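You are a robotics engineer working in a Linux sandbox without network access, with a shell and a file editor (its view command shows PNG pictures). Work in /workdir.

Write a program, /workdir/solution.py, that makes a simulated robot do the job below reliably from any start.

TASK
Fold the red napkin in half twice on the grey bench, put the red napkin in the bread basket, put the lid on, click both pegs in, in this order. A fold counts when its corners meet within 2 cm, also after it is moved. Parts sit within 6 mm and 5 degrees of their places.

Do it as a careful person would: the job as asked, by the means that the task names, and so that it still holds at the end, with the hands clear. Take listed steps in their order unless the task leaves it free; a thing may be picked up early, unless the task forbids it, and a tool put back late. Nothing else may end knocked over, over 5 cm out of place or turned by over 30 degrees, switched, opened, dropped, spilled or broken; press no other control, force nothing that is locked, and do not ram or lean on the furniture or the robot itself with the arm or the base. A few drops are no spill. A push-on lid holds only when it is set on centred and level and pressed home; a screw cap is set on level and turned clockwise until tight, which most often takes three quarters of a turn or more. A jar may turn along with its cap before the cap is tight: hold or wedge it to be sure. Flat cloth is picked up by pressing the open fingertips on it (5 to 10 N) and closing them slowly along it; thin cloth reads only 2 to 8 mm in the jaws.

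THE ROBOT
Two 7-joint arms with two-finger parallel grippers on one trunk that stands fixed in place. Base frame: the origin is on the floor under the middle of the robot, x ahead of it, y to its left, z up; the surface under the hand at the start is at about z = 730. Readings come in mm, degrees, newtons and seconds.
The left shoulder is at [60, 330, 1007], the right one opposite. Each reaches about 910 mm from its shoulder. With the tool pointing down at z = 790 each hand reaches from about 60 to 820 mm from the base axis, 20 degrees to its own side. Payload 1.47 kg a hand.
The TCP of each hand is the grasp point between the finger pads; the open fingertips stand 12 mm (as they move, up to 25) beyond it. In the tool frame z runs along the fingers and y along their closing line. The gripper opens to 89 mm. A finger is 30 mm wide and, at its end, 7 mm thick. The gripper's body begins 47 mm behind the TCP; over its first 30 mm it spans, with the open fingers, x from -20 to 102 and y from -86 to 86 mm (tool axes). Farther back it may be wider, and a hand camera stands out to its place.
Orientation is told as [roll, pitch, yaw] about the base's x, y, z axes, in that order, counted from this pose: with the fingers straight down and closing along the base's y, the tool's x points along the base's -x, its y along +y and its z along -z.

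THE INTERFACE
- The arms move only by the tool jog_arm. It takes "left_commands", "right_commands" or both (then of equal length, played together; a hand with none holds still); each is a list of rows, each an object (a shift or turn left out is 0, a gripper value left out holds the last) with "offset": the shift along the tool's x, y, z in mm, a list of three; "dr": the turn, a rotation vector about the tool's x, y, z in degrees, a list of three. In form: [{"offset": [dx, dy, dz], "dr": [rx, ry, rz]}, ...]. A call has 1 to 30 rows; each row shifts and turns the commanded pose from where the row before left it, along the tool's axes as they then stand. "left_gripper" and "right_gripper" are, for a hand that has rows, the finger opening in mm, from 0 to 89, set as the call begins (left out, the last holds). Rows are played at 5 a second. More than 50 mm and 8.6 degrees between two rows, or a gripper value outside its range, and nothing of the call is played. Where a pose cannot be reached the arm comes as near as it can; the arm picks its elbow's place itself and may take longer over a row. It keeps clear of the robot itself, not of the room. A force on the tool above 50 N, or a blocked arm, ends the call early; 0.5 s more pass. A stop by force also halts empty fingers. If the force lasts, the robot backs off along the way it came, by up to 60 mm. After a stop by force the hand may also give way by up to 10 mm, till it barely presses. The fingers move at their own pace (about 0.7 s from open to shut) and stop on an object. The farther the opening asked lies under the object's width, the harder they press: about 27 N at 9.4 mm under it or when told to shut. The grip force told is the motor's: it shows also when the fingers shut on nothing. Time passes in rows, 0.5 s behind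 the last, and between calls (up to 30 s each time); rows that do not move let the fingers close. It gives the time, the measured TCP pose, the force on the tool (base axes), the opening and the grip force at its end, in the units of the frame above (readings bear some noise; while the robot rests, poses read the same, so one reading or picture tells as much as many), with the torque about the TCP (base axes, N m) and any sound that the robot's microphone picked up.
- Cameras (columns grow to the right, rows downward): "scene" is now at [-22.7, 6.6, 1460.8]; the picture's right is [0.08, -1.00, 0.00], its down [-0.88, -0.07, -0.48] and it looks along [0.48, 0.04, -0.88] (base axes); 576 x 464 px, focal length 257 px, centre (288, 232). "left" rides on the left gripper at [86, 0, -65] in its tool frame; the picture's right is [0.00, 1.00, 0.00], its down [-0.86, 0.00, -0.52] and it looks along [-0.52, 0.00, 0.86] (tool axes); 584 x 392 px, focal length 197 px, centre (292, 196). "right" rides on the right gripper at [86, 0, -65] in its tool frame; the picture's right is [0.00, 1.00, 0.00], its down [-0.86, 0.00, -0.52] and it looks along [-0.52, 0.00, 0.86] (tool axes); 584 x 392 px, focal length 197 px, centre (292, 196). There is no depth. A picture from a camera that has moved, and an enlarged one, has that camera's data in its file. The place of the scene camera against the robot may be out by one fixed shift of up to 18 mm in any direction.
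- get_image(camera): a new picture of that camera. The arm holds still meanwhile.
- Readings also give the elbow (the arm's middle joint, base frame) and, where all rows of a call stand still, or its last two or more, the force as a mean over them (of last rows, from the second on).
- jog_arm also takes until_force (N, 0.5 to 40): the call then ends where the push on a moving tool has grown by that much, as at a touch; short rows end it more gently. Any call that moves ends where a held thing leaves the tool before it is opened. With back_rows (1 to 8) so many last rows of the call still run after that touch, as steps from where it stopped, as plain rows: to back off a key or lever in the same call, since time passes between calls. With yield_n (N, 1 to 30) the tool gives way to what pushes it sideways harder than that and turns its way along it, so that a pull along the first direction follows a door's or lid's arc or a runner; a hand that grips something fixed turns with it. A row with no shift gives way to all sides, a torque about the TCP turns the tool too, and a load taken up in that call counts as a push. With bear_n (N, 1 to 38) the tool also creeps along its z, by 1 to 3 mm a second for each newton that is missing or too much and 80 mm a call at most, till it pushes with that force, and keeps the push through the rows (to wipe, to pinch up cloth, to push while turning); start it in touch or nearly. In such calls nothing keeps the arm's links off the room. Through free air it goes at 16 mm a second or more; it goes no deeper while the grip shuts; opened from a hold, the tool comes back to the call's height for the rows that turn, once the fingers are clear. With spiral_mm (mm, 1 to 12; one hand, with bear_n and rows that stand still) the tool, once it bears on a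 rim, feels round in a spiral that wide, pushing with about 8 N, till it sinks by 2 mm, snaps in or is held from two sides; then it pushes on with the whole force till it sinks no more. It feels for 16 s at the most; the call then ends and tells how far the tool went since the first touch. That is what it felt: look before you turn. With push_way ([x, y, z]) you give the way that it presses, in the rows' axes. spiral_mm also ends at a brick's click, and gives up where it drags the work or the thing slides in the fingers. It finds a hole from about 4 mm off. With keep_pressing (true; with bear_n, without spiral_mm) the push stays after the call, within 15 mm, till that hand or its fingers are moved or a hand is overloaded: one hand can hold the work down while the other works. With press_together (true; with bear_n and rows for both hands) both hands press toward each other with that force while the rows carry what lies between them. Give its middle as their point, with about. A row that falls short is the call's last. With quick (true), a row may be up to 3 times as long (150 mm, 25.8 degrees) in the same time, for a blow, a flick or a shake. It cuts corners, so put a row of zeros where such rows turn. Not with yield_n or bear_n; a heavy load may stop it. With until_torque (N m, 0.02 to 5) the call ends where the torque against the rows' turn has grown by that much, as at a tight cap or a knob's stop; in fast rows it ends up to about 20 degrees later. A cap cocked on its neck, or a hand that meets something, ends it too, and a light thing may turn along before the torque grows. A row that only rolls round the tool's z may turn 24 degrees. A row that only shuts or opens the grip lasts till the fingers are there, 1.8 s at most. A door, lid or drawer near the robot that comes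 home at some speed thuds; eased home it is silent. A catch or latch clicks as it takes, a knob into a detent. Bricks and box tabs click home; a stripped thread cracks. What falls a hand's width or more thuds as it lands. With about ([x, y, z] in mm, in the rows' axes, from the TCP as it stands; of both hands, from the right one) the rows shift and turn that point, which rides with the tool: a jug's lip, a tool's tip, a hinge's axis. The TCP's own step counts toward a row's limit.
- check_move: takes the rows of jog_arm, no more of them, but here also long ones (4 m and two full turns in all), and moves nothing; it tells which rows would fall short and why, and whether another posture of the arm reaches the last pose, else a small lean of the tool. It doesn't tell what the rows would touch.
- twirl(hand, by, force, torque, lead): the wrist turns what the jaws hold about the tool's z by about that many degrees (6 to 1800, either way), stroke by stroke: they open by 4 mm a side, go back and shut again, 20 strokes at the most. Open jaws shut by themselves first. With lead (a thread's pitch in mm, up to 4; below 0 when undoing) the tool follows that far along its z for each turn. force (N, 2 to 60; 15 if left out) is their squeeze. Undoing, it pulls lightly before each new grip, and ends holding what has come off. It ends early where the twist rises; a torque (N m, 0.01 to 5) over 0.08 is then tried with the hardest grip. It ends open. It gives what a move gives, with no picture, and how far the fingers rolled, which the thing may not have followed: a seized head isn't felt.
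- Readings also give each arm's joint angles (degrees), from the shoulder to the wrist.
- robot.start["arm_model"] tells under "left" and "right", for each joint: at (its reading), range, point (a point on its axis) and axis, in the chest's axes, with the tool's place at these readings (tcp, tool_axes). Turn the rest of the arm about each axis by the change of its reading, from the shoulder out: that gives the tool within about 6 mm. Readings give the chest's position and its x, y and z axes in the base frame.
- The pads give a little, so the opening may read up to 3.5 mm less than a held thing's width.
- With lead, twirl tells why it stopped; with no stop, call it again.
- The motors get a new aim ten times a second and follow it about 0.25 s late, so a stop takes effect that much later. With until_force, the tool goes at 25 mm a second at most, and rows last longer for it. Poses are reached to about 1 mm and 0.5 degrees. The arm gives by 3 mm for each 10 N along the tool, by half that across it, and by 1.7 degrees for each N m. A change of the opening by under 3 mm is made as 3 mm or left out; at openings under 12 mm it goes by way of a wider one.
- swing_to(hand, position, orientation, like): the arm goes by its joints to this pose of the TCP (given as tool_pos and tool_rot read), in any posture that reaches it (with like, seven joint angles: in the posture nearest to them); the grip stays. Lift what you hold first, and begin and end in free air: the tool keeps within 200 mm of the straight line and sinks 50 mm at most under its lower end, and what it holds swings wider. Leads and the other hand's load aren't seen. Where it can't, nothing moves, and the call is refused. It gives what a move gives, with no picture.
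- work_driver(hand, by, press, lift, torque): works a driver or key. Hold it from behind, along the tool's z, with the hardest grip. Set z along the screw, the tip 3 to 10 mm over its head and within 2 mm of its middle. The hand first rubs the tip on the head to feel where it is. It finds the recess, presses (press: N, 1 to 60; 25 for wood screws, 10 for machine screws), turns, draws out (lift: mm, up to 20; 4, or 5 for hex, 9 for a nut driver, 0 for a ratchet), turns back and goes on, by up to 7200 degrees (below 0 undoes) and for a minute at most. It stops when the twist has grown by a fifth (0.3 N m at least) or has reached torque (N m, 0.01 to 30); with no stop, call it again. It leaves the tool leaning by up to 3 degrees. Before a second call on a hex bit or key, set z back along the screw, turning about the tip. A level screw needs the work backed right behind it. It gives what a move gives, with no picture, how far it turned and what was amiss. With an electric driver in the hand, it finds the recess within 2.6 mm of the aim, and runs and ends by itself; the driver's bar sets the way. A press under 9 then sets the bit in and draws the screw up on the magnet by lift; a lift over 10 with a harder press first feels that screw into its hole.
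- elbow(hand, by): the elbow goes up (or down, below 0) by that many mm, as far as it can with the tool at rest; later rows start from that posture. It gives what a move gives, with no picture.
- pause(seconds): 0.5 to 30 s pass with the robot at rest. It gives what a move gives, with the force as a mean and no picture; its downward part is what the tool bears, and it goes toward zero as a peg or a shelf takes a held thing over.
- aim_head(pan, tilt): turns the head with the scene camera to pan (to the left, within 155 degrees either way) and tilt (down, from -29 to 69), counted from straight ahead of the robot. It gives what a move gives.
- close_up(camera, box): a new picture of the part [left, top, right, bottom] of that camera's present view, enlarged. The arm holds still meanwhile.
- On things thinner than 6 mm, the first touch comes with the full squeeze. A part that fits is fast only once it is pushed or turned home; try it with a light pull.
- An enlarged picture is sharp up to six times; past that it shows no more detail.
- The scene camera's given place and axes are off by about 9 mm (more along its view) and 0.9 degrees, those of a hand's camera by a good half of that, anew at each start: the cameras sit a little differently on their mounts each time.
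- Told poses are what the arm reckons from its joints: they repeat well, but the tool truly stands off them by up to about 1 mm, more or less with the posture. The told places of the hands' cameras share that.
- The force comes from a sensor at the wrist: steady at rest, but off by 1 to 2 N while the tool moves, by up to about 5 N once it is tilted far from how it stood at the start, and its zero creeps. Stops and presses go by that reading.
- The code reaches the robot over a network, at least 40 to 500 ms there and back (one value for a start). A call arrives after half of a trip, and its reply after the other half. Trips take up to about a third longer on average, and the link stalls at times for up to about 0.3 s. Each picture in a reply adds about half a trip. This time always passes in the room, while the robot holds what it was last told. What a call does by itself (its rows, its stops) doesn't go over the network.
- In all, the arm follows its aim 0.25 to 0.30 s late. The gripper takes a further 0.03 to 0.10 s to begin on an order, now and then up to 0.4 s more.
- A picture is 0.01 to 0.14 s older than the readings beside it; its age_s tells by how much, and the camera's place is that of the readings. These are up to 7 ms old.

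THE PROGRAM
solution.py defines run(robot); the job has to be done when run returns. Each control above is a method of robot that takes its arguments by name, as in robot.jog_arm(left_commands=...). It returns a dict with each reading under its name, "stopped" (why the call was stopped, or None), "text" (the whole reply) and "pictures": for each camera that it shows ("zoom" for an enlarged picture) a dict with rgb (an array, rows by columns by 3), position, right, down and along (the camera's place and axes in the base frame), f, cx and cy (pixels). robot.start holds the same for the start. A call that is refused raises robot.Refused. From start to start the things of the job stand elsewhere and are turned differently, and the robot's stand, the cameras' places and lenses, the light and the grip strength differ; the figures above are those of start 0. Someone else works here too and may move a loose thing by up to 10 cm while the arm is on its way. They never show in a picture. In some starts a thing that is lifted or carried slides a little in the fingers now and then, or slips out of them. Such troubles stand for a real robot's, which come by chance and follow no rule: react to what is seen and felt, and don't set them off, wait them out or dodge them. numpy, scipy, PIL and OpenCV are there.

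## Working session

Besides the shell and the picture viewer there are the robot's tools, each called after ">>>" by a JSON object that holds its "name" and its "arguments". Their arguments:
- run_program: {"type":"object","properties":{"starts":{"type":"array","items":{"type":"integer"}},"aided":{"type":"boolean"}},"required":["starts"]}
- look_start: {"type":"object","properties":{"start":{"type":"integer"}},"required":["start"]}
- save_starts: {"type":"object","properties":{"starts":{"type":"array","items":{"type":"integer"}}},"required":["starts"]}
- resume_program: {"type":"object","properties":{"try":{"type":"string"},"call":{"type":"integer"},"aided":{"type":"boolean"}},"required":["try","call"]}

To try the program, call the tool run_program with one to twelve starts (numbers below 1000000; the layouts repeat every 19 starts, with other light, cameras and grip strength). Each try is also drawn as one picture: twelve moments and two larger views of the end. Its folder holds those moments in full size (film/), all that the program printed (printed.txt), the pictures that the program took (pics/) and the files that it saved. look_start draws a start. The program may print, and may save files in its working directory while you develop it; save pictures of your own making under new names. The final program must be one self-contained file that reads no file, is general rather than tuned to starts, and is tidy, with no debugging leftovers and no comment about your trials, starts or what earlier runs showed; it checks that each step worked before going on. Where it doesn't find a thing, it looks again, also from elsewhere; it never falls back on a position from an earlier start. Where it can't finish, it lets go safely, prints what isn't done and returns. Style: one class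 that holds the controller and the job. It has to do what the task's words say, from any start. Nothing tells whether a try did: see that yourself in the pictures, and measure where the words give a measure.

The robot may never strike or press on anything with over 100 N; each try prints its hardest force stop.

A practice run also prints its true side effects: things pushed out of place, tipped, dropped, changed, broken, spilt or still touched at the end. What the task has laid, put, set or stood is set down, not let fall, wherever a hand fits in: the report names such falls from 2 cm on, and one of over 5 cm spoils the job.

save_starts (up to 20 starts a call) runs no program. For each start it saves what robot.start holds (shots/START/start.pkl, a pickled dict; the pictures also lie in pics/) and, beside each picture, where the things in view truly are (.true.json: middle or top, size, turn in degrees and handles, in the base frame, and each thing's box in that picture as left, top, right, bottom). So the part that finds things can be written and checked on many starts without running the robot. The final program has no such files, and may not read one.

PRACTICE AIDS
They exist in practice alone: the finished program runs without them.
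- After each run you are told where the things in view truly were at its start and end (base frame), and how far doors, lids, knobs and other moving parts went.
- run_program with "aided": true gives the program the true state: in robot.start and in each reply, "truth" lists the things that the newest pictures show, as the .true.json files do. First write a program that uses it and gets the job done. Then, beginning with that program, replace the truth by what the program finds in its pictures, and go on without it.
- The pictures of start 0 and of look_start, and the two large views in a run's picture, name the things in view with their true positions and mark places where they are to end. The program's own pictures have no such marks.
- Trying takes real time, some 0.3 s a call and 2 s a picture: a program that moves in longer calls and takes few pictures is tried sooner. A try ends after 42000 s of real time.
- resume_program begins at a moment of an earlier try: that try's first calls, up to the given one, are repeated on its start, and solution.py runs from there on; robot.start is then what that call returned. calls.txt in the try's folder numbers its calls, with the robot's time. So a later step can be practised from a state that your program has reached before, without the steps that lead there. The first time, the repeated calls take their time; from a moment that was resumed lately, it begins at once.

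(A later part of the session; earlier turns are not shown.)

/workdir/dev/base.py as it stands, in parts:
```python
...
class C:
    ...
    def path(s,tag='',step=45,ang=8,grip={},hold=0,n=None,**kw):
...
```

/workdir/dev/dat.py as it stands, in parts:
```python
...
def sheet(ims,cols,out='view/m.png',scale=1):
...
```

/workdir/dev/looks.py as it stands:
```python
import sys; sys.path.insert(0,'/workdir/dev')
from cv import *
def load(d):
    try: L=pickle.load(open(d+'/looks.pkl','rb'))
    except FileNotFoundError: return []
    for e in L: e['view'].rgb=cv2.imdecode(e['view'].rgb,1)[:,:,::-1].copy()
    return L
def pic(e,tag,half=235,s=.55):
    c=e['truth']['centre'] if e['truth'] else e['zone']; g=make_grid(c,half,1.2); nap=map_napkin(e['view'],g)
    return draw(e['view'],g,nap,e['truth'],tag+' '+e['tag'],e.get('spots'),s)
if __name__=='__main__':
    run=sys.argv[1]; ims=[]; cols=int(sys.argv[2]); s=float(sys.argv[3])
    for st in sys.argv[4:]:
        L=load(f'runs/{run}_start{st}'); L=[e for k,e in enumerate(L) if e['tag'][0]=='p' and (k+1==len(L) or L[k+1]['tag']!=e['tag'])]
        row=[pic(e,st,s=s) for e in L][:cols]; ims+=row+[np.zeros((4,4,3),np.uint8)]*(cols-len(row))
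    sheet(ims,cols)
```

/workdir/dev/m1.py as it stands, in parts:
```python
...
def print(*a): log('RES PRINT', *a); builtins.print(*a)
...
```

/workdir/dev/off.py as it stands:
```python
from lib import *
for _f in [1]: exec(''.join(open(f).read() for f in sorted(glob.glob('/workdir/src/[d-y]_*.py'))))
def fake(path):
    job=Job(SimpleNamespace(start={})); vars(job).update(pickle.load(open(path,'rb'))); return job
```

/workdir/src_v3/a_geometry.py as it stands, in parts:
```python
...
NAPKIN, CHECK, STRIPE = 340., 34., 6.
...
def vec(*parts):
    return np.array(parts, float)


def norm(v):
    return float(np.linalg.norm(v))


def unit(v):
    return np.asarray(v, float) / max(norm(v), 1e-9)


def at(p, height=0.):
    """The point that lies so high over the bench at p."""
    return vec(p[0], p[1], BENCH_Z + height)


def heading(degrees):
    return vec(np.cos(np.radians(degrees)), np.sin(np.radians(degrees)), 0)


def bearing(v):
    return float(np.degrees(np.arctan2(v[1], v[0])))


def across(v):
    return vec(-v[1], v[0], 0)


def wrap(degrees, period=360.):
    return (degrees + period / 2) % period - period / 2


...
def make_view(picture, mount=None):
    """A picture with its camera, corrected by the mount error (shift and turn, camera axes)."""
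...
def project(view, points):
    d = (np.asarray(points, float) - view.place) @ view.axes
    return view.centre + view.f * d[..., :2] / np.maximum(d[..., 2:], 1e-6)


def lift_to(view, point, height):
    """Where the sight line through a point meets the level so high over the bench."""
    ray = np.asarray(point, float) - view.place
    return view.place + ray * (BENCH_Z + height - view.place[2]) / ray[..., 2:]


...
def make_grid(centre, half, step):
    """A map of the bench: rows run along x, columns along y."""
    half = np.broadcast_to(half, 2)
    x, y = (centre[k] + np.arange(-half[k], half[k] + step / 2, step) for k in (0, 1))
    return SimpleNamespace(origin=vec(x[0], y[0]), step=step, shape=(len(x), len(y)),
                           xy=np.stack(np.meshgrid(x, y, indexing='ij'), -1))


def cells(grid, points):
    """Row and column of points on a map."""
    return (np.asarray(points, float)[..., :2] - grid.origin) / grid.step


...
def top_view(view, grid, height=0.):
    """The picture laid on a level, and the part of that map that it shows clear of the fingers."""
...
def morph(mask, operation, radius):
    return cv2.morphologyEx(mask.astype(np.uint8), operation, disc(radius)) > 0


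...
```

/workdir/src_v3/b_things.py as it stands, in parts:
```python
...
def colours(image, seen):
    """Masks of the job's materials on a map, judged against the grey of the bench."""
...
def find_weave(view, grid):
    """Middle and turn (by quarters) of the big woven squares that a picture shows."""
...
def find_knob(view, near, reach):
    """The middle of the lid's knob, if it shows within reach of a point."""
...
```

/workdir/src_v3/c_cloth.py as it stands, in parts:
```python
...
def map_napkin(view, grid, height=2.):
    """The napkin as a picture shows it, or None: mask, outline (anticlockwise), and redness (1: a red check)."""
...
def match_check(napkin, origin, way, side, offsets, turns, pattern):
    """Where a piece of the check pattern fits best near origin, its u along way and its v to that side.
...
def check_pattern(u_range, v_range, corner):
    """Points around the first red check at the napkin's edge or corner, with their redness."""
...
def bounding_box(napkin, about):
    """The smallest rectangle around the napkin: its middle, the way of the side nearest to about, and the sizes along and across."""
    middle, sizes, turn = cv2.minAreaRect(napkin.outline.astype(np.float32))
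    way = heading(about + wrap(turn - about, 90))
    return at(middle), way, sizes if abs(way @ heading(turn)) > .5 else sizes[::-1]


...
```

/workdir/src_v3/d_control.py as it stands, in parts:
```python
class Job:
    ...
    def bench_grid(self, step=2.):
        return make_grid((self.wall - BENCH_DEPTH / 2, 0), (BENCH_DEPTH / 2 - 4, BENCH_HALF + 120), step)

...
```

```bash
cd /workdir; grep -A3 "fold_again" runs/089_start27/log.txt | cut -c1-190 | head -60; echo; grep -A3 "fold_again" runs/089_start21/log.txt | cut -c1-190 | head -60
```

```text
#103 229.8 r4.8 fold_again/pinch/press/travel jog_ right=10 rightG=47.0
      r [ 612.6 -128.2  756.7] y60 l[ 8. 13.] F[0.6, -0.2, 0.3] o47.2/0 J[17, 30, 1, 112, 21, 28, 120]
#104 231.4 r5.3 advance_napkin/fold_again/pinch/press jog_ right=4 until_force=12
      r [ 614.8 -126.9  734.2] y60 l[ 8. 14.] F[0.2, 0.0, 1.4] o47.5/0 J[16, 34, 2, 111, 22, 25, 118]
#105 233.2 r13.7 fold_again/pinch/press/hold jog_ right=2 bear_n=12
      r [ 617.5 -125.3  733. ] y60 l[ 8. 14.] F[0.1, -1.0, 8.3][-0.06, 0.04, 0.01] o47.5/1 J[16, 34, 2, 111, 22, 24, 119]
#106 235.3 r19.5 advance_napkin/fold_again/pinch/hold jog_ right=1 rightG=0.0 bear_n=12
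      r [ 621.7 -125.6  736.5] y60 l[ 9. 14.] F[3.1, -0.5, 12.9][-0.16, -0.02, 0.03] o6.8/19 J[16, 34, 2, 111, 22, 24, 118]
#107 236.5 r14.4 advance_napkin/fold_again/pinch jog_ right=1
      r [ 616.7 -125.2  740.4] y60 l[ 8. 14.] F[1.3, -0.3, 2.3] o2.4/27 J[16, 33, 2, 111, 22, 26, 119]
RES op [2.4]
#108 240.6 r44.9 advance_napkin/fold_again/travel jog_ left=16 leftG=47.0
      l [675.3 -22.4 770.1] y-120 l[ -8. -13.] F[-0.3, 0.0, -0.4] o46.8/0 J[7, 73, 48, 44, -31, 74, 95]
#109 242.9 r24.3 advance_napkin/fold_again jog_ left=8 right=8
      l [656.3 -54.  747.6] y-120 l[ -8. -14.] F[-0.3, 0.1, -0.1] o46.8/0 J[8, 75, 50, 46, -34, 72, 98]
      r [ 593.8 -160.2  743. ] y60 l[ 8. 14.] F[0.6, 0.5, 0.1] o2.4/28 J[13, 28, 3, 118, 24, 24, 114]
#110 244.3 r13.4 advance_napkin/fold_again/hold jog_ left=1 leftG=0.0
      l [656.4 -53.9 747.6] y-120 l[ -8. -14.] F[-0.4, 0.1, -0.4] o0.0/22 J[8, 75, 50, 46, -34, 72, 98]
#111 250.1 r49.0 advance_napkin/fold_again/lay_fold jog_ left=21 right=21
      l [793.2  26.7 910.8] y-90 l[ 21. -15.] F[-0.5, 0.2, 0.0] o0.0/22 J[0, 58, 44, 54, -36, 53, 124]
      r [793.9 -97.6 909.5] y89 l[16. 15.] F[0.8, -0.1, -0.3] o2.4/28 J[14, 50, 1, 56, 11, 55, 100]
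#112 250.1 r2.2 fold_again/lay_fold/where/own get_ camera=scene
RES hanging [[700, -44, 2], [797, -77, 5], [805, -108, 1], [695, -75, 5]] max 122 open 0.13 top 187.0 op 0.0 2.4
RES PRINT Trying again: the napkin slipped out
#113 253.0 r20.1 recover/put_back/travel jog_ right=9

#199 455.4 r8.0 fold_again/make_room/rest/travel jog_ left=14
      l [ 401.5  440.4 1009.6] y-90 l[-0.  0.] F[-0.5, 0.3, -0.1] o43.5/0 J[-14, -23, -4, 129, -2, 75, 73]
#200 458.6 r7.5 fold_again/pinch/press/travel jog_ right=13 rightG=47.0
      r [489.6 -51.3 755.7] y60 l[ 8. 14.] F[0.1, 0.4, 0.2] o47.3/0 J[8, 21, 23, 133, 2, 15, 147]
#201 461.0 r14.4 advance_napkin/fold_again/pinch/press jog_ right=4 until_force=12
      r [488.3 -52.1 733.7] y60 l[ 8. 14.] F[-0.1, 0.7, 0.2] o47.3/0 J[10, 24, 21, 133, 1, 11, 147]
#202 462.6 r13.0 fold_again/pinch/press/hold jog_ right=2 bear_n=12
      r [492.3 -48.7 732.2] y60 l[ 8. 13.] F[-1.4, -0.1, 11.7][-0.19, 0.11, -0.02] o45.9/2 J[12, 24, 19, 132, 0, 11, 148]
#203 468.2 r55.7 advance_napkin/fold_again/pinch/hold jog_ right=1 rightG=0.0 bear_n=12
      r [492.4 -48.3 734.3] y60 l[ 8. 13.] F[-2.1, -0.1, 13.1][-0.13, 0.11, -0.02] o3.1/10 J[11, 24, 19, 132, 0, 11, 148]
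#204 469.1 r10.7 advance_napkin/fold_again/pinch jog_ right=1
      r [490.5 -50.8 738.8] y60 l[ 8. 13.] F[0.6, 0.8, 0.6] o2.4/8 J[10, 23, 20, 133, 1, 12, 147]
RES op [2.4]
#205 472.3 r35.4 advance_napkin/fold_again/travel jog_ left=13 leftG=47.0
      l [551.6  54.5 769.9] y-120 l[ -8. -14.] F[-0.4, 0.0, -0.1] o46.2/0 J[10, 33, 16, 104, 10, 46, 76]
#206 474.6 r28.4 advance_napkin/fold_again jog_ left=8 right=8
      l [531.3  22.9 747.1] y-120 l[ -8. -13.] F[-0.7, 0.4, -0.1] o46.2/0 J[14, 35, 16, 106, 10, 42, 80]
      r [470.4 -83.8 744.6] y60 l[ 8. 13.] F[0.2, 0.9, 0.4] o2.4/8 J[4, 18, 24, 140, 6, 11, 141]
#207 475.8 r17.1 advance_napkin/fold_again/hold jog_ left=1 leftG=0.0
      l [531.5  22.9 747.3] y-120 l[ -8. -13.] F[-0.9, 0.4, 0.1] o2.7/28 J[14, 35, 16, 106, 10, 42, 80]
#208 482.1 r70.7 advance_napkin/fold_again/lay_fold jog_ left=24 right=24
      l [731.5  58.2 910.8] y-90 l[  8. -16.] F[-0.9, 0.4, -0.3] o2.7/28 J[14, 44, 6, 63, 9, 61, 105]
      r [731.5 -64.6 910.6] y90 l[ 8. 15.] F[0.1, 0.8, 0.1] o2.4/8 J[4, 46, 24, 64, -5, 61, 111]
#209 482.1 r2.3 fold_again/lay_fold/where/own get_ camera=scene
RES hanging [[753, 49, 11], [739, 71, 50], [754, 82, 44], [739, 42, 4]] max 58 open 0.08 top 199.0 op 2.7 2.4
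#210 485.6 r47.0 advance_napkin/fold_again/lay_fold jog_ left=14 right=14
      l [526.   59.8 755.3] y-90 l[ 40. -16.] F[-0.6, 0.6, -0.5] o2.7/28 J[41, 30, -4, 144, 16, -36, 112]
      r [526.6 -63.  756.2] y90 l[40. 16.] F[-0.2, 0.8, 0.6] o2.4/8 J[57, 32, -25, 145, 0, -36, 131]
#211 486.8 r11.2 advance_napkin/fold_again/lay_fold/hold jog_ left=1 right=1 leftG=32.57142857142857 rightG=32.57142857142857
      l [527.1  59.5 755.2] y-90 l[ 40. -16.] F[-0.6, 0.6, -0.6] o32.6/0 J[41, 30, -4, 144, 16, -36, 112]
      r [526.7 -62.9 756.2] y90 l[40. 16.] F[0.0, 0.8, 0.4] o32.3/0 J[57, 32, -25, 145, 0, -36, 131]
#212 488.5 r8.5 advance_napkin/fold_again/lay_fold jog_ left=5 right=5
      l [485.2  59.4 809.6] y-90 l[ 12. -15.] F[-1.0, 0.4, -0.3] o32.6/0 J[2, 10, 29, 138, 10, 15, 111]
      r [486.5 -64.8 809.6] y90 l[12. 16.] F[0.2, 0.3, 0.4] o32.3/0 J[-22, 14, 51, 139, -8, 15, 123]
#213 492.0 r8.0 advance_napkin/view_napkin/travel jog_ left=14 right=14
```

```bash
cd /workdir; cat dev/cv.py dev/lib.py; cat >> src/c_cloth.py <<'EOF'


def farthest(napkin, way):
    """The point of the napkin's outline that lies farthest that way."""
    return at(napkin.outline[np.argmax(napkin.outline @ way[:2])])


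def fold_miss(napkin, open_way, folds):
    """About how far the corners of a napkin that is folded so many times lie from each other.

    Its open corners point along open_way: to either side of it after one fold, and to its left after two.
    Layers that are out of line widen the outline, and the checks tell where the top layer's corner lies in it.
    """
    centre, way, sizes = bounding_box(napkin, bearing(open_way))
    wanted = vec(NAPKIN / 2, NAPKIN / folds)
    if napkin.area < .9 * sizes[0] * sizes[1] or np.min(sizes - wanted) < -10:
        return np.inf
    pattern, misses = check_pattern((6, 74), (6, 74), False), [2 * norm(np.maximum(sizes - wanted - 4, 0))]
    for side in (1, -1)[:3 - folds]:
        corner, out = centre + (sizes[0] * way + side * sizes[1] * across(way)) / 2, unit(way + side * across(way))
        fit, origin, _ = match_check(napkin, corner, -way, side, [np.arange(-3, 26, 1.5)] * 2, range(-9, 10, 3), pattern)
        misses += [norm(origin - corner) - 4 + 100 * max(0, .7 - fit), (corner - farthest(napkin, out)) @ out]
    return max(misses)
EOF
cat > dev/t20.py <<'EOF'
import sys; sys.path.insert(0,'/workdir/dev')
from looks import *
for run in sys.argv[1:]:
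  for d in sorted(glob.glob(f'runs/{run}_*')):
    st=d.split('start')[-1]
    for e in load(d):
        if e['tag'] not in ('half','quarter','stowed') or not e['truth']: continue
        Q=np.array(e['truth']['own_corners']); c=np.array(e['truth']['centre']); folds=1 if e['tag']=='half' else 2
        D=spatial.distance.squareform(spatial.distance.pdist(Q)); err=np.sort(D,1)[:,1].max() if folds==1 else D.max()
        nap=map_napkin(e['view'],make_grid(c,230,1.2),{'half':3,'quarter':5,'stowed':9}[e['tag']])
        w=heading(60 if folds==1 else 0 if e['tag']=='quarter' else bearing(Q.mean(0)-c)-45)
        centre, way, sizes = bounding_box(nap, bearing(w)); txt=''
        for side in (1, -1)[:3 - folds]:
            corner, out = centre + (sizes[0] * way + side * sizes[1] * across(way)) / 2, unit(way + side * across(way))
            fit, origin, w2 = match_check(nap, corner, -way, side, [np.arange(-3, 26, 1.5)] * 2, range(-9, 10, 3), check_pattern((6, 74), (6, 74), False))
            txt+=' | fit %.2f (%d,%d) t%d short %d'%(fit,(corner-origin)@way,side*(corner-origin)@across(way),wrap(bearing(w2)-bearing(-way)),(corner - farthest(nap, out)) @ out)
        print(run,st,e['tag'].ljust(7),'err %2d'%err,'miss %4.0f'%fold_miss(nap,w,folds),'box %d %d fill %.3f'%(*sizes,nap.area/sizes[0]/sizes[1]),txt)
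EOF
python3 dev/t20.py 089 096
```

```text
from lib import *
def draw(view,grid,nap,truth=None,tag='',spots=None,s=1):
    im=np.clip(top_view(view,grid,2)[0],0,255).astype(np.uint8); im=cv2.resize(show(im),None,fx=s*grid.step,fy=s*grid.step,interpolation=cv2.INTER_AREA)
    def P(p):
        q=(vec(*grid.shape)-1-cells(grid,p))*s*grid.step; return int(q[1]),int(q[0])
    T=lambda t,p,c:cv2.putText(im,t,p,0,.38,c,1,cv2.LINE_AA)
    if nap is not None:
        for c in find_corners(nap):
            if c.fit<.5: continue
            T(f'{c.fit*100:.0f}',P(c.tip+vec(6,-6,0)),(255,255,0) if c.fit>.72 else (0,0,0))
            if c.fit<.65: continue
            for j in (0,1):
                cv2.line(im,P(c.tip),P(c.tip+25*c.ways[j]),(255,255,255) if c.cream[j] else (0,0,255),1,cv2.LINE_AA)
                for k in follow_edge(nap,c,j): cv2.circle(im,P(k.point),2,(0,255,0) if k.flat>.65 else (255,255,0) if k.flat>.45 else (0,0,0),-1)
    if truth:
        for k,p in enumerate(truth['own_corners']): q=lift_to(view,p,2); cv2.circle(im,P(q),4,(0,255,255),1); T(str(k),P(q+vec(-14,-4,0)),(0,255,255))
    for p in spots or []: cv2.line(im,P(p.tip+25*heading(p.yaw+90)),P(p.tip-25*heading(p.yaw+90)),(255,0,255),2)
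    T(tag+(f" a{nap.area/340**2:.2f}" if nap is not None else ''),(2,11),(255,255,255))
    return im
import sys,pickle,json,glob,time; sys.path.insert(0,'/workdir/dev')
from dat import *
for _f in sorted(glob.glob('/workdir/src/[a-c]_*.py')): exec(open(_f).read())
show=lambda im:np.ascontiguousarray(np.clip(im[::-1,::-1],0,255).astype(np.uint8))
np.set_printoptions(suppress=True,linewidth=200)
089 20 half    err  6 miss   15 box 174 351 fill 0.978  | fit 0.96 (7,5) t0 short 7 | fit 0.98 (7,5) t0 short 10
089 20 quarter err 13 miss   11 box 177 176 fill 0.968  | fit 0.98 (6,9) t0 short 10
089 20 stowed  err 20 miss  inf box 178 173 fill 0.888  | fit 0.95 (7,22) t-3 short 9
089 21 half    err 17 miss   12 box 174 346 fill 0.970  | fit 0.91 (3,10) t0 short 12 | fit 0.97 (4,0) t-3 short 5
089 21 half    err  8 miss   12 box 176 347 fill 0.965  | fit 0.97 (10,2) t0 short 12 | fit 0.97 (8,8) t0 short 8
089 21 quarter err 76 miss  inf box 186 203 fill 0.880  | fit 0.51 (0,5) t-6 short 28
089 22 half    err 19 miss   12 box 178 347 fill 0.958  | fit 0.97 (4,7) t0 short 12 | fit 0.98 (7,1) t-3 short 8
089 22 half    err 18 miss   13 box 175 350 fill 0.971  | fit 0.98 (3,7) t0 short 11 | fit 0.97 (5,1) t-3 short 7
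089 22 half    err 19 miss   12 box 174 350 fill 0.976  | fit 0.98 (1,7) t0 short 11 | fit 0.96 (4,1) t-3 short 5
089 23 half    err  7 miss   10 box 174 344 fill 0.981  | fit 0.95 (1,7) t0 short 10 | fit 0.97 (1,1) t0 short 4
089 23 quarter err 32 miss    8 box 177 175 fill 0.973  | fit 0.96 (4,2) t0 short 7
089 24 half    err  6 miss    8 box 175 345 fill 0.973  | fit 0.97 (10,3) t3 short 6 | fit 0.94 (10,5) t-3 short 8
089 24 quarter err 11 miss    8 box 176 175 fill 0.971  | fit 0.96 (4,7) t0 short 7
089 24 stowed  err 20 miss  inf box 181 174 fill 0.825  | fit 0.88 (10,21) t-3 short 10
089 24 half    err  6 miss    9 box 174 348 fill 0.977  | fit 0.98 (7,6) t0 short 7 | fit 0.97 (8,4) t-3 short 6
089 24 quarter err 13 miss   11 box 177 176 fill 0.956  | fit 0.97 (13,7) t0 short 10
089 24 stowed  err 10 miss  inf box 179 184 fill 0.839  | fit 0.90 (16,13) t0 short 6
089 25 half    err 22 miss    8 box 176 347 fill 0.968  | fit 0.98 (10,5) t3 short 7 | fit 0.93 (7,6) t0 short 4
089 25 half    err 24 miss   24 box 175 356 fill 0.955  | fit 0.96 (11,6) t3 short 9 | fit 0.97 (11,9) t-3 short 15
089 26 half    err  7 miss   10 box 174 347 fill 0.975  | fit 0.96 (3,8) t0 short 10 | fit 0.98 (1,1) t0 short 4
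089 26 quarter err 17 miss    8 box 174 176 fill 0.976  | fit 0.96 (2,6) t0 short 7
089 26 stowed  err 15 miss  inf box 183 188 fill 0.825  | fit 0.91 (10,16) t0 short 13
089 27 half    err 12 miss   12 box 177 345 fill 0.966  | fit 0.89 (10,4) t0 short 12 | fit 0.96 (10,7) t0 short 7
089 27 half    err 46 miss  inf box 185 158 fill 0.800  | fit 0.19 (6,11) t-9 short 39 | fit 0.30 (7,11) t-9 short 19
089 28 half    err 17 miss   20 box 175 354 fill 0.947  | fit 0.98 (8,3) t3 short 6 | fit 0.97 (12,11) t-3 short 14
089 28 half    err 13 miss    8 box 172 343 fill 0.972  | fit 0.95 (1,5) t0 short 8 | fit 0.99 (1,2) t0 short 5
089 28 quarter err 28 miss   10 box 176 173 fill 0.967  | fit 0.96 (4,1) t0 short 9
089 29 half    err  7 miss    8 box 175 347 fill 0.975  | fit 0.98 (10,3) t3 short 6 | fit 0.96 (9,6) t0 short 8
089 29 quarter err 12 miss    8 box 177 175 fill 0.965  | fit 0.96 (7,7) t0 short 8
089 29 stowed  err 10 miss  inf box 182 178 fill 0.890  | fit 0.88 (6,16) t-3 short 10
089 30 half    err  9 miss   13 box 176 349 fill 0.964  | fit 0.96 (6,10) t0 short 12 | fit 0.96 (5,0) t-3 short 8
089 30 quarter err 13 miss   10 box 175 178 fill 0.967  | fit 0.97 (4,2) t0 short 10
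089 30 stowed  err 13 miss  inf box 181 178 fill 0.864  | fit 0.93 (13,4) t0 short 11
096 24 stowed  err 11 miss   26 box 185 179 fill 0.961  | fit 0.96 (11,7) t0 short 2
```

```bash
cd /workdir; cat > dev/t21.py <<'EOF'
import sys; sys.path.insert(0,'/workdir/dev')
from looks import *
ims=[]
for a in sys.argv[2:]:
    run,st,tag,n=a.split(':'); e=[e for e in load(f'runs/{run}_start{st}') if e['tag']==tag][int(n)]
    c=np.array(e['truth']['centre']) if e['truth'] else e['basket'].centre; g=make_grid(c,float(sys.argv[1]),.5); h={'half':3,'quarter':5,'stowed':9}.get(tag,2)
    nap=map_napkin(e['view'],make_grid(c,230,1.2),h); im=show(top_view(e['view'],g,h)[0])
    P=lambda p:tuple(int(v) for v in (vec(*g.shape)-1-cells(g,p))[::-1])
    for p in nap.outline[::3]: cv2.circle(im,P(p),1,(0,255,0),-1)
    for k,p in enumerate(e['truth']['own_corners'] if e['truth'] else []): cv2.circle(im,P(lift_to(e['view'],p,h)),4,(0,255,255),1)
    cv2.putText(im,a,(4,16),0,.5,(255,255,255),1); ims.append(im); print(e['view'].place-c)
sheet(ims,min(len(ims),3))
EOF
python3 dev/t21.py 125 096:24:stowed:0 089:24:quarter:0; cat dev/v.py; cat runs/096_start24/log.txt | grep RES
```

```text
[-13.99786256   9.22444624 395.57814174]
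[-122.07070363  -14.51876562  472.42873685]
HALF='81'
RES turn 45.72578280573475 183.14918565750125
RES before  11 mean -488 2 (0,-2,-1) (3,4,-1) (0,2,0) (-2,-3,4) op 32.4
RES op [7.9]
RES pinched 10 mean -474 3 (-2,-2,-2) (3,4,-2) (0,2,0) (0,-3,3) op 7.9
RES turned  10 mean -286 3 (-2,-1,-2) (4,2,-2) (0,2,0) (-1,-4,3) op 7.6
RES (30, 50, 5) 10 mean -90 7 (-3,0,-2) (2,2,-2) (1,3,1) (0,-5,3) op 7.6
RES (66, 10, 10) 11 mean -68 8 (-1,0,-3) (1,3,-3) (0,3,2) (-1,-5,4) op 7.6
RES left    11 mean -68 8 (-1,0,-3) (1,3,-3) (0,3,2) (-1,-5,4) op 39.6
RES stowed call 24 t 211 sides 8 8 5 5 diag 6 11 open 0.27 top 16.0
```

View /workdir/view/m.png

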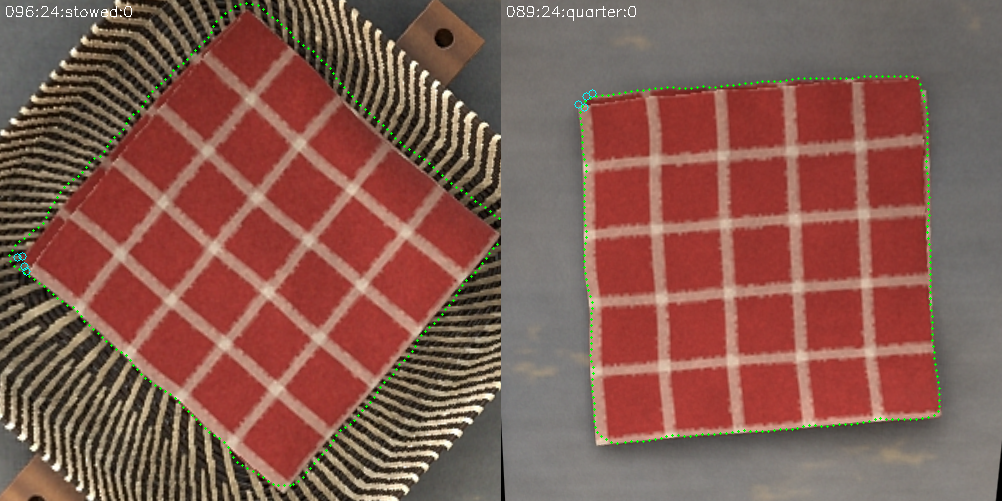

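```bash
cd /workdir; cat > dev/t22.py <<'EOF'
import sys; sys.path.insert(0,'/workdir/dev')
from looks import *
for run in sys.argv[1:]:
  for d in sorted(glob.glob(f'runs/{run}_*')):
    st=d.split('start')[-1]
    for e in load(d):
        if e['tag'] not in ('quarter','stowed') or not e['truth']: continue
        c=np.array(e['truth']['centre']); g=make_grid(c,150,1.2); nap=map_napkin(e['view'],g,5); im,seen=top_view(e['view'],g,5); k=colours(im,seen)
        inner=morph(nap.mask,cv2.MORPH_ERODE,12); cream=inner&(nap.redness<np.percentile(nap.redness[inner],15)); ring=morph(nap.mask,cv2.MORPH_DILATE,6)&~nap.mask
        f=lambda a,m:np.percentile(a[m],[10,50,90]).round(2)
        print(st,e['tag'],'cream hue',f(k.hue,cream),'str',f(k.strength,cream),'red',f(nap.redness,cream),'| ring hue',f(k.hue,ring),'str',f(k.strength,ring),'red',f(nap.redness,ring))
EOF
python3 dev/t22.py 089 096
```

```text
20 quarter cream hue [0.21 0.23 0.33] str [0.08 0.13 0.13] red [0.18 0.29 0.32] | ring hue [-1.16  0.02  0.48] str [-0.    0.    0.04] red [-0.01  0.01  0.09]
20 stowed cream hue [0.21 0.23 0.32] str [0.08 0.12 0.13] red [0.17 0.28 0.31] | ring hue [0.47 0.55 0.6 ] str [0.09 0.11 0.13] red [0.12 0.15 0.2 ]
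21 quarter cream hue [0.21 0.23 0.4 ] str [0.07 0.12 0.12] red [0.13 0.29 0.31] | ring hue [-1.39 -0.02  0.47] str [-0.    0.    0.05] red [-0.    0.01  0.13]
23 quarter cream hue [0.18 0.22 0.3 ] str [0.09 0.13 0.14] red [0.19 0.3  0.33] | ring hue [-1.76 -0.14  0.57] str [-0.01  0.    0.03] red [-0.01  0.01  0.08]
24 quarter cream hue [0.2  0.23 0.32] str [0.09 0.12 0.13] red [0.18 0.29 0.32] | ring hue [-1.95 -0.12  0.44] str [-0.01  0.    0.04] red [-0.01  0.    0.09]
24 stowed cream hue [0.19 0.21 0.3 ] str [0.07 0.11 0.12] red [0.16 0.28 0.31] | ring hue [0.37 0.53 0.58] str [0.07 0.09 0.11] red [0.11 0.14 0.17]
24 quarter cream hue [0.21 0.23 0.33] str [0.08 0.12 0.13] red [0.17 0.29 0.31] | ring hue [-1.69  0.06  0.48] str [-0.01  0.    0.05] red [-0.01  0.01  0.11]
24 stowed cream hue [0.17 0.21 0.29] str [0.08 0.12 0.13] red [0.18 0.29 0.32] | ring hue [0.37 0.53 0.58] str [0.08 0.1  0.12] red [0.12 0.15 0.19]
26 quarter cream hue [0.2  0.22 0.31] str [0.08 0.12 0.13] red [0.18 0.29 0.32] | ring hue [-1.53 -0.1   0.39] str [-0.01  0.    0.03] red [-0.01  0.01  0.09]
26 stowed cream hue [0.17 0.19 0.27] str [0.08 0.12 0.13] red [0.19 0.29 0.33] | ring hue [0.44 0.55 0.6 ] str [0.08 0.1  0.11] red [0.11 0.14 0.17]
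28 quarter cream hue [0.21 0.25 0.37] str [0.06 0.11 0.13] red [0.12 0.24 0.3 ] | ring hue [-1.68 -0.22  0.33] str [-0.01  0.    0.04] red [-0.01  0.01  0.12]
29 quarter cream hue [0.2  0.23 0.33] str [0.09 0.13 0.14] red [0.18 0.3  0.33] | ring hue [-0.99 -0.08  0.36] str [-0.    0.    0.04] red [-0.01  0.01  0.09]
29 stowed cream hue [0.18 0.21 0.29] str [0.08 0.12 0.13] red [0.18 0.3  0.33] | ring hue [0.43 0.54 0.58] str [0.09 0.11 0.13] red [0.13 0.16 0.21]
30 quarter cream hue [0.2  0.22 0.34] str [0.08 0.12 0.13] red [0.18 0.3  0.33] | ring hue [-1.32  0.02  0.48] str [-0.    0.    0.03] red [-0.    0.01  0.08]
30 stowed cream hue [0.18 0.21 0.3 ] str [0.09 0.12 0.13] red [0.19 0.31 0.33] | ring hue [0.45 0.54 0.58] str [0.08 0.1  0.11] red [0.12 0.14 0.17]
24 stowed cream hue [0.18 0.21 0.29] str [0.09 0.12 0.13] red [0.19 0.3  0.33] | ring hue [0.45 0.52 0.57] str [0.08 0.1  0.13] red [0.12 0.15 0.19]
```

```bash
cd /workdir; grep -n "^#\|RES" runs/089_start26/log.txt | awk '/knob was missed/{f=1} f' | cut -c1-150 | head -50; ls runs/089_start26/pics | tail -50 | tr '\n' ' '; sed -n 1,40p dev/dat.py
```

```text
297:RES PRINT Trying again: the knob was missed
298:#121 266.3 r2.1 recover/put_back/hold jog_ left=1 right=1 leftG=40.0 rightG=68.0
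301:#122 267.6 r2.2 recover/put_back jog_ left=3 right=3
304:#123 270.9 r5.6 recover/rest/travel jog_ left=13 right=13
307:#124 273.1 r3.5 recover/survey/travel jog_ left=8 right=8
310:#125 273.1 r1.1 recover/survey/picture get_ camera=left
311:#126 273.1 r1.0 recover/survey/picture get_ camera=right
312:#127 277.0 r5.4 recover/survey/travel jog_ left=14
314:#128 277.0 r1.0 recover/survey/picture get_ camera=left
315:#129 280.7 r5.3 look/make_room/rest/travel jog_ left=11
317:#130 285.6 r10.4 measure_lid/locate/look/travel jog_ right=22
320:#131 286.5 r1.8 measure_lid/locate/look/travel jog_ right=3
323:#132 287.4 r1.6 measure_lid/locate/look/travel jog_ right=3
326:RES PRINT Trying again: a hand does not get to its place
327:#133 288.4 r1.9 recover/put_back/hold jog_ left=1 right=1 leftG=58.0 rightG=86.0
330:#134 289.7 r2.4 recover/put_back jog_ left=3 right=3
333:#135 294.2 r7.9 recover/rest/travel jog_ left=18 right=18
336:#136 296.6 r4.2 recover/survey/travel jog_ left=9 right=9
339:#137 296.6 r1.4 recover/survey/picture get_ camera=left
340:#138 296.6 r1.0 recover/survey/picture get_ camera=right
341:#139 300.5 r6.3 recover/survey/travel jog_ left=14
343:#140 300.5 r1.0 recover/survey/picture get_ camera=left
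344:#141 303.6 r4.9 note_weaves/locate/look/travel jog_ right=10
346:#142 303.6 r1.0 note_weaves/locate/look/picture clos camera=right box=[127, 2, 460, 226]
347:#143 306.9 r6.1 note_weaves/locate/look/travel jog_ left=12
349:#144 306.9 r1.1 note_weaves/locate/look/picture clos camera=left box=[125, 3, 456, 226]
350:#145 309.4 r3.9 measure_lid/locate/look/travel jog_ left=5
352:#146 309.4 r1.1 measure_lid/locate/look/picture clos camera=left box=[125, 2, 458, 226]
353:#147 313.4 r6.6 put_lid/carry_lid/travel jog_ left=14 leftG=50.0
355:#148 313.4 r1.4 put_lid/carry_lid/picture get_ camera=left
356:#149 314.8 r2.5 put_lid/carry_lid/take_knob jog_ left=2 leftG=50.0
358:#150 316.3 r3.1 put_lid/carry_lid/take_knob jog_ left=4 until_force=8
360:#151 318.0 r4.0 put_lid/carry_lid/take_knob/hold jog_ left=1 leftG=0.0
362:#152 320.5 r9.0 carry_lid/make_room/rest/travel jog_ right=9
364:#153 321.9 r4.2 put_lid/carry_lid jog_ left=4
366:#154 326.2 r11.8 put_lid/carry_lid jog_ left=18
368:#155 327.7 r3.9 put_lid/carry_lid/set_down/travel jog_ left=4
370:#156 330.1 r6.9 put_lid/carry_lid/set_down jog_ left=8 until_force=4.0
373:#157 331.2 r3.2 put_lid/carry_lid/let_go/hold jog_ left=1 leftG=50.0
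375:#158 332.7 r2.9 put_lid/carry_lid/let_go jog_ left=4
377:#159 336.9 r8.2 look/make_room/rest/travel jog_ left=18
379:#160 339.6 r5.6 put_lid/locate/look/travel jog_ right=10
381:#161 339.6 r1.1 put_lid/locate/look/picture clos camera=right box=[125, 2, 458, 225]
382:#162 343.0 r5.7 measure_lid/locate/look/travel jog_ right=12
384:#163 343.0 r1.1 measure_lid/locate/look/picture clos camera=right box=[128, 1, 461, 224]
385:#164 346.6 r6.3 put_lid/carry_lid/travel jog_ right=11 rightG=50.0
387:#165 346.6 r1.0 put_lid/carry_lid/picture get_ camera=right
388:#166 347.9 r2.5 put_lid/carry_lid/take_knob jog_ right=2 rightG=50.0
390:#167 349.5 r3.4 put_lid/carry_lid/take_knob jog_ right=4 until_force=8
392:#168 350.6 r2.6 put_lid/carry_lid/take_knob/hold jog_ right=1 rightG=0.0
142_zoom.json 142_zoom.png 144_zoom.json 144_zoom.png 146_left.json 146_left.png 155_left.json 155_left.png 156_right.json 156_right.png 158_left.json 158_left.png 169_left.json 169_left.png 170_right.json 170_right.png 172_left.json 172_left.png 174_zoom.json 174_zoom.png 176_zoom.json 176_zoom.png 178_zoom.json 178_zoom.png 181_left.json 181_left.png 195_zoom.json 195_zoom.png 197_zoom.json 197_zoom.png 199_right.json 199_right.png 211_zoom.json 211_zoom.png 214_zoom.json 214_zoom.png 225_zoom.json 225_zoom.png 238_zoom.json 238_zoom.png 240_zoom.json 240_zoom.png 257_zoom.json 257_zoom.png 268_zoom.json 268_zoom.png 281_zoom.json 281_zoom.png 283_zoom.json 283_zoom.png import pickle,cv2,numpy as np
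def loadrun(d):
    L=pickle.load(open(d+'/data.pkl','rb'))
    for e in L:
        e['pic']['rgb']=cv2.imdecode(e['pic']['rgb'],1)[:,:,::-1].copy()
        for k in('position','right','down','along'): e['pic'][k]=np.array(e['pic'][k],float)
    return L
def sheet(ims,cols,out='view/m.png',scale=1):
    ims=[cv2.resize(i,None,fx=scale,fy=scale,interpolation=cv2.INTER_AREA if scale<1 else cv2.INTER_CUBIC) for i in ims]
    h=max(i.shape[0] for i in ims);w=max(i.shape[1] for i in ims);r=(len(ims)+cols-1)//cols
    W=np.zeros((h*r,w*cols,3),np.uint8)
    for k,i in enumerate(ims):
        if i.ndim==2: i=np.dstack([i]*3)
        W[k//cols*h:k//cols*h+i.shape[0],k%cols*w:k%cols*w+i.shape[1]]=i
    cv2.imwrite(out,W[:,:,::-1])
```

```bash
cd /workdir; cat runs/089_start26/pics/146_left.json; cat > dev/t23.py <<'EOF'
import sys; sys.path.insert(0,'/workdir/dev')
from off import *
def view_of(job,f):
    p=json.load(open(f[:-4]+'.json')); p['rgb']=cv2.imread(f)[:,:,::-1].copy(); return make_view(p,job.mount['left' if 'left' in f else 'right'])
if __name__=='__main__':
  job=fake(glob.glob('runs/089_start26/state_stowed*')[0]); ims=[]
  for n in ('155_left','156_right','158_left','169_left','170_right','172_left'):
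    v=view_of(job,f'runs/089_start26/pics/{n}.png'); im=v.rgb.copy()
    for w in find_weave(v,job.bench_grid()):
        k=find_knob(v,w.centre,150); print(n,w.centre.round(),w.whole,k)
        if k is not None: cv2.circle(im,tuple(project(v,k).astype(int).tolist()),8,(0,255,0),1)
    ims.append(im)
  sheet(ims,3)
EOF
python3 dev/t23.py
```

```text
{"position": [504.3, 492.5, 928.5], "right": [0.1063, -0.9943, 0.0039], "down": [-0.8476, -0.0885, 0.5231], "along": [-0.5198, -0.0589, -0.8523], "f": 196.6, "cx": 292.0, "cy": 196.0, "age_s": 0.051}155_left [419. 559. 730.] True [420.69590889 560.13194043 774.        ]
169_left [423. 563. 730.] True [420.26768892 559.7376255  774.        ]
170_right [ 574. -296.  730.] True None
```

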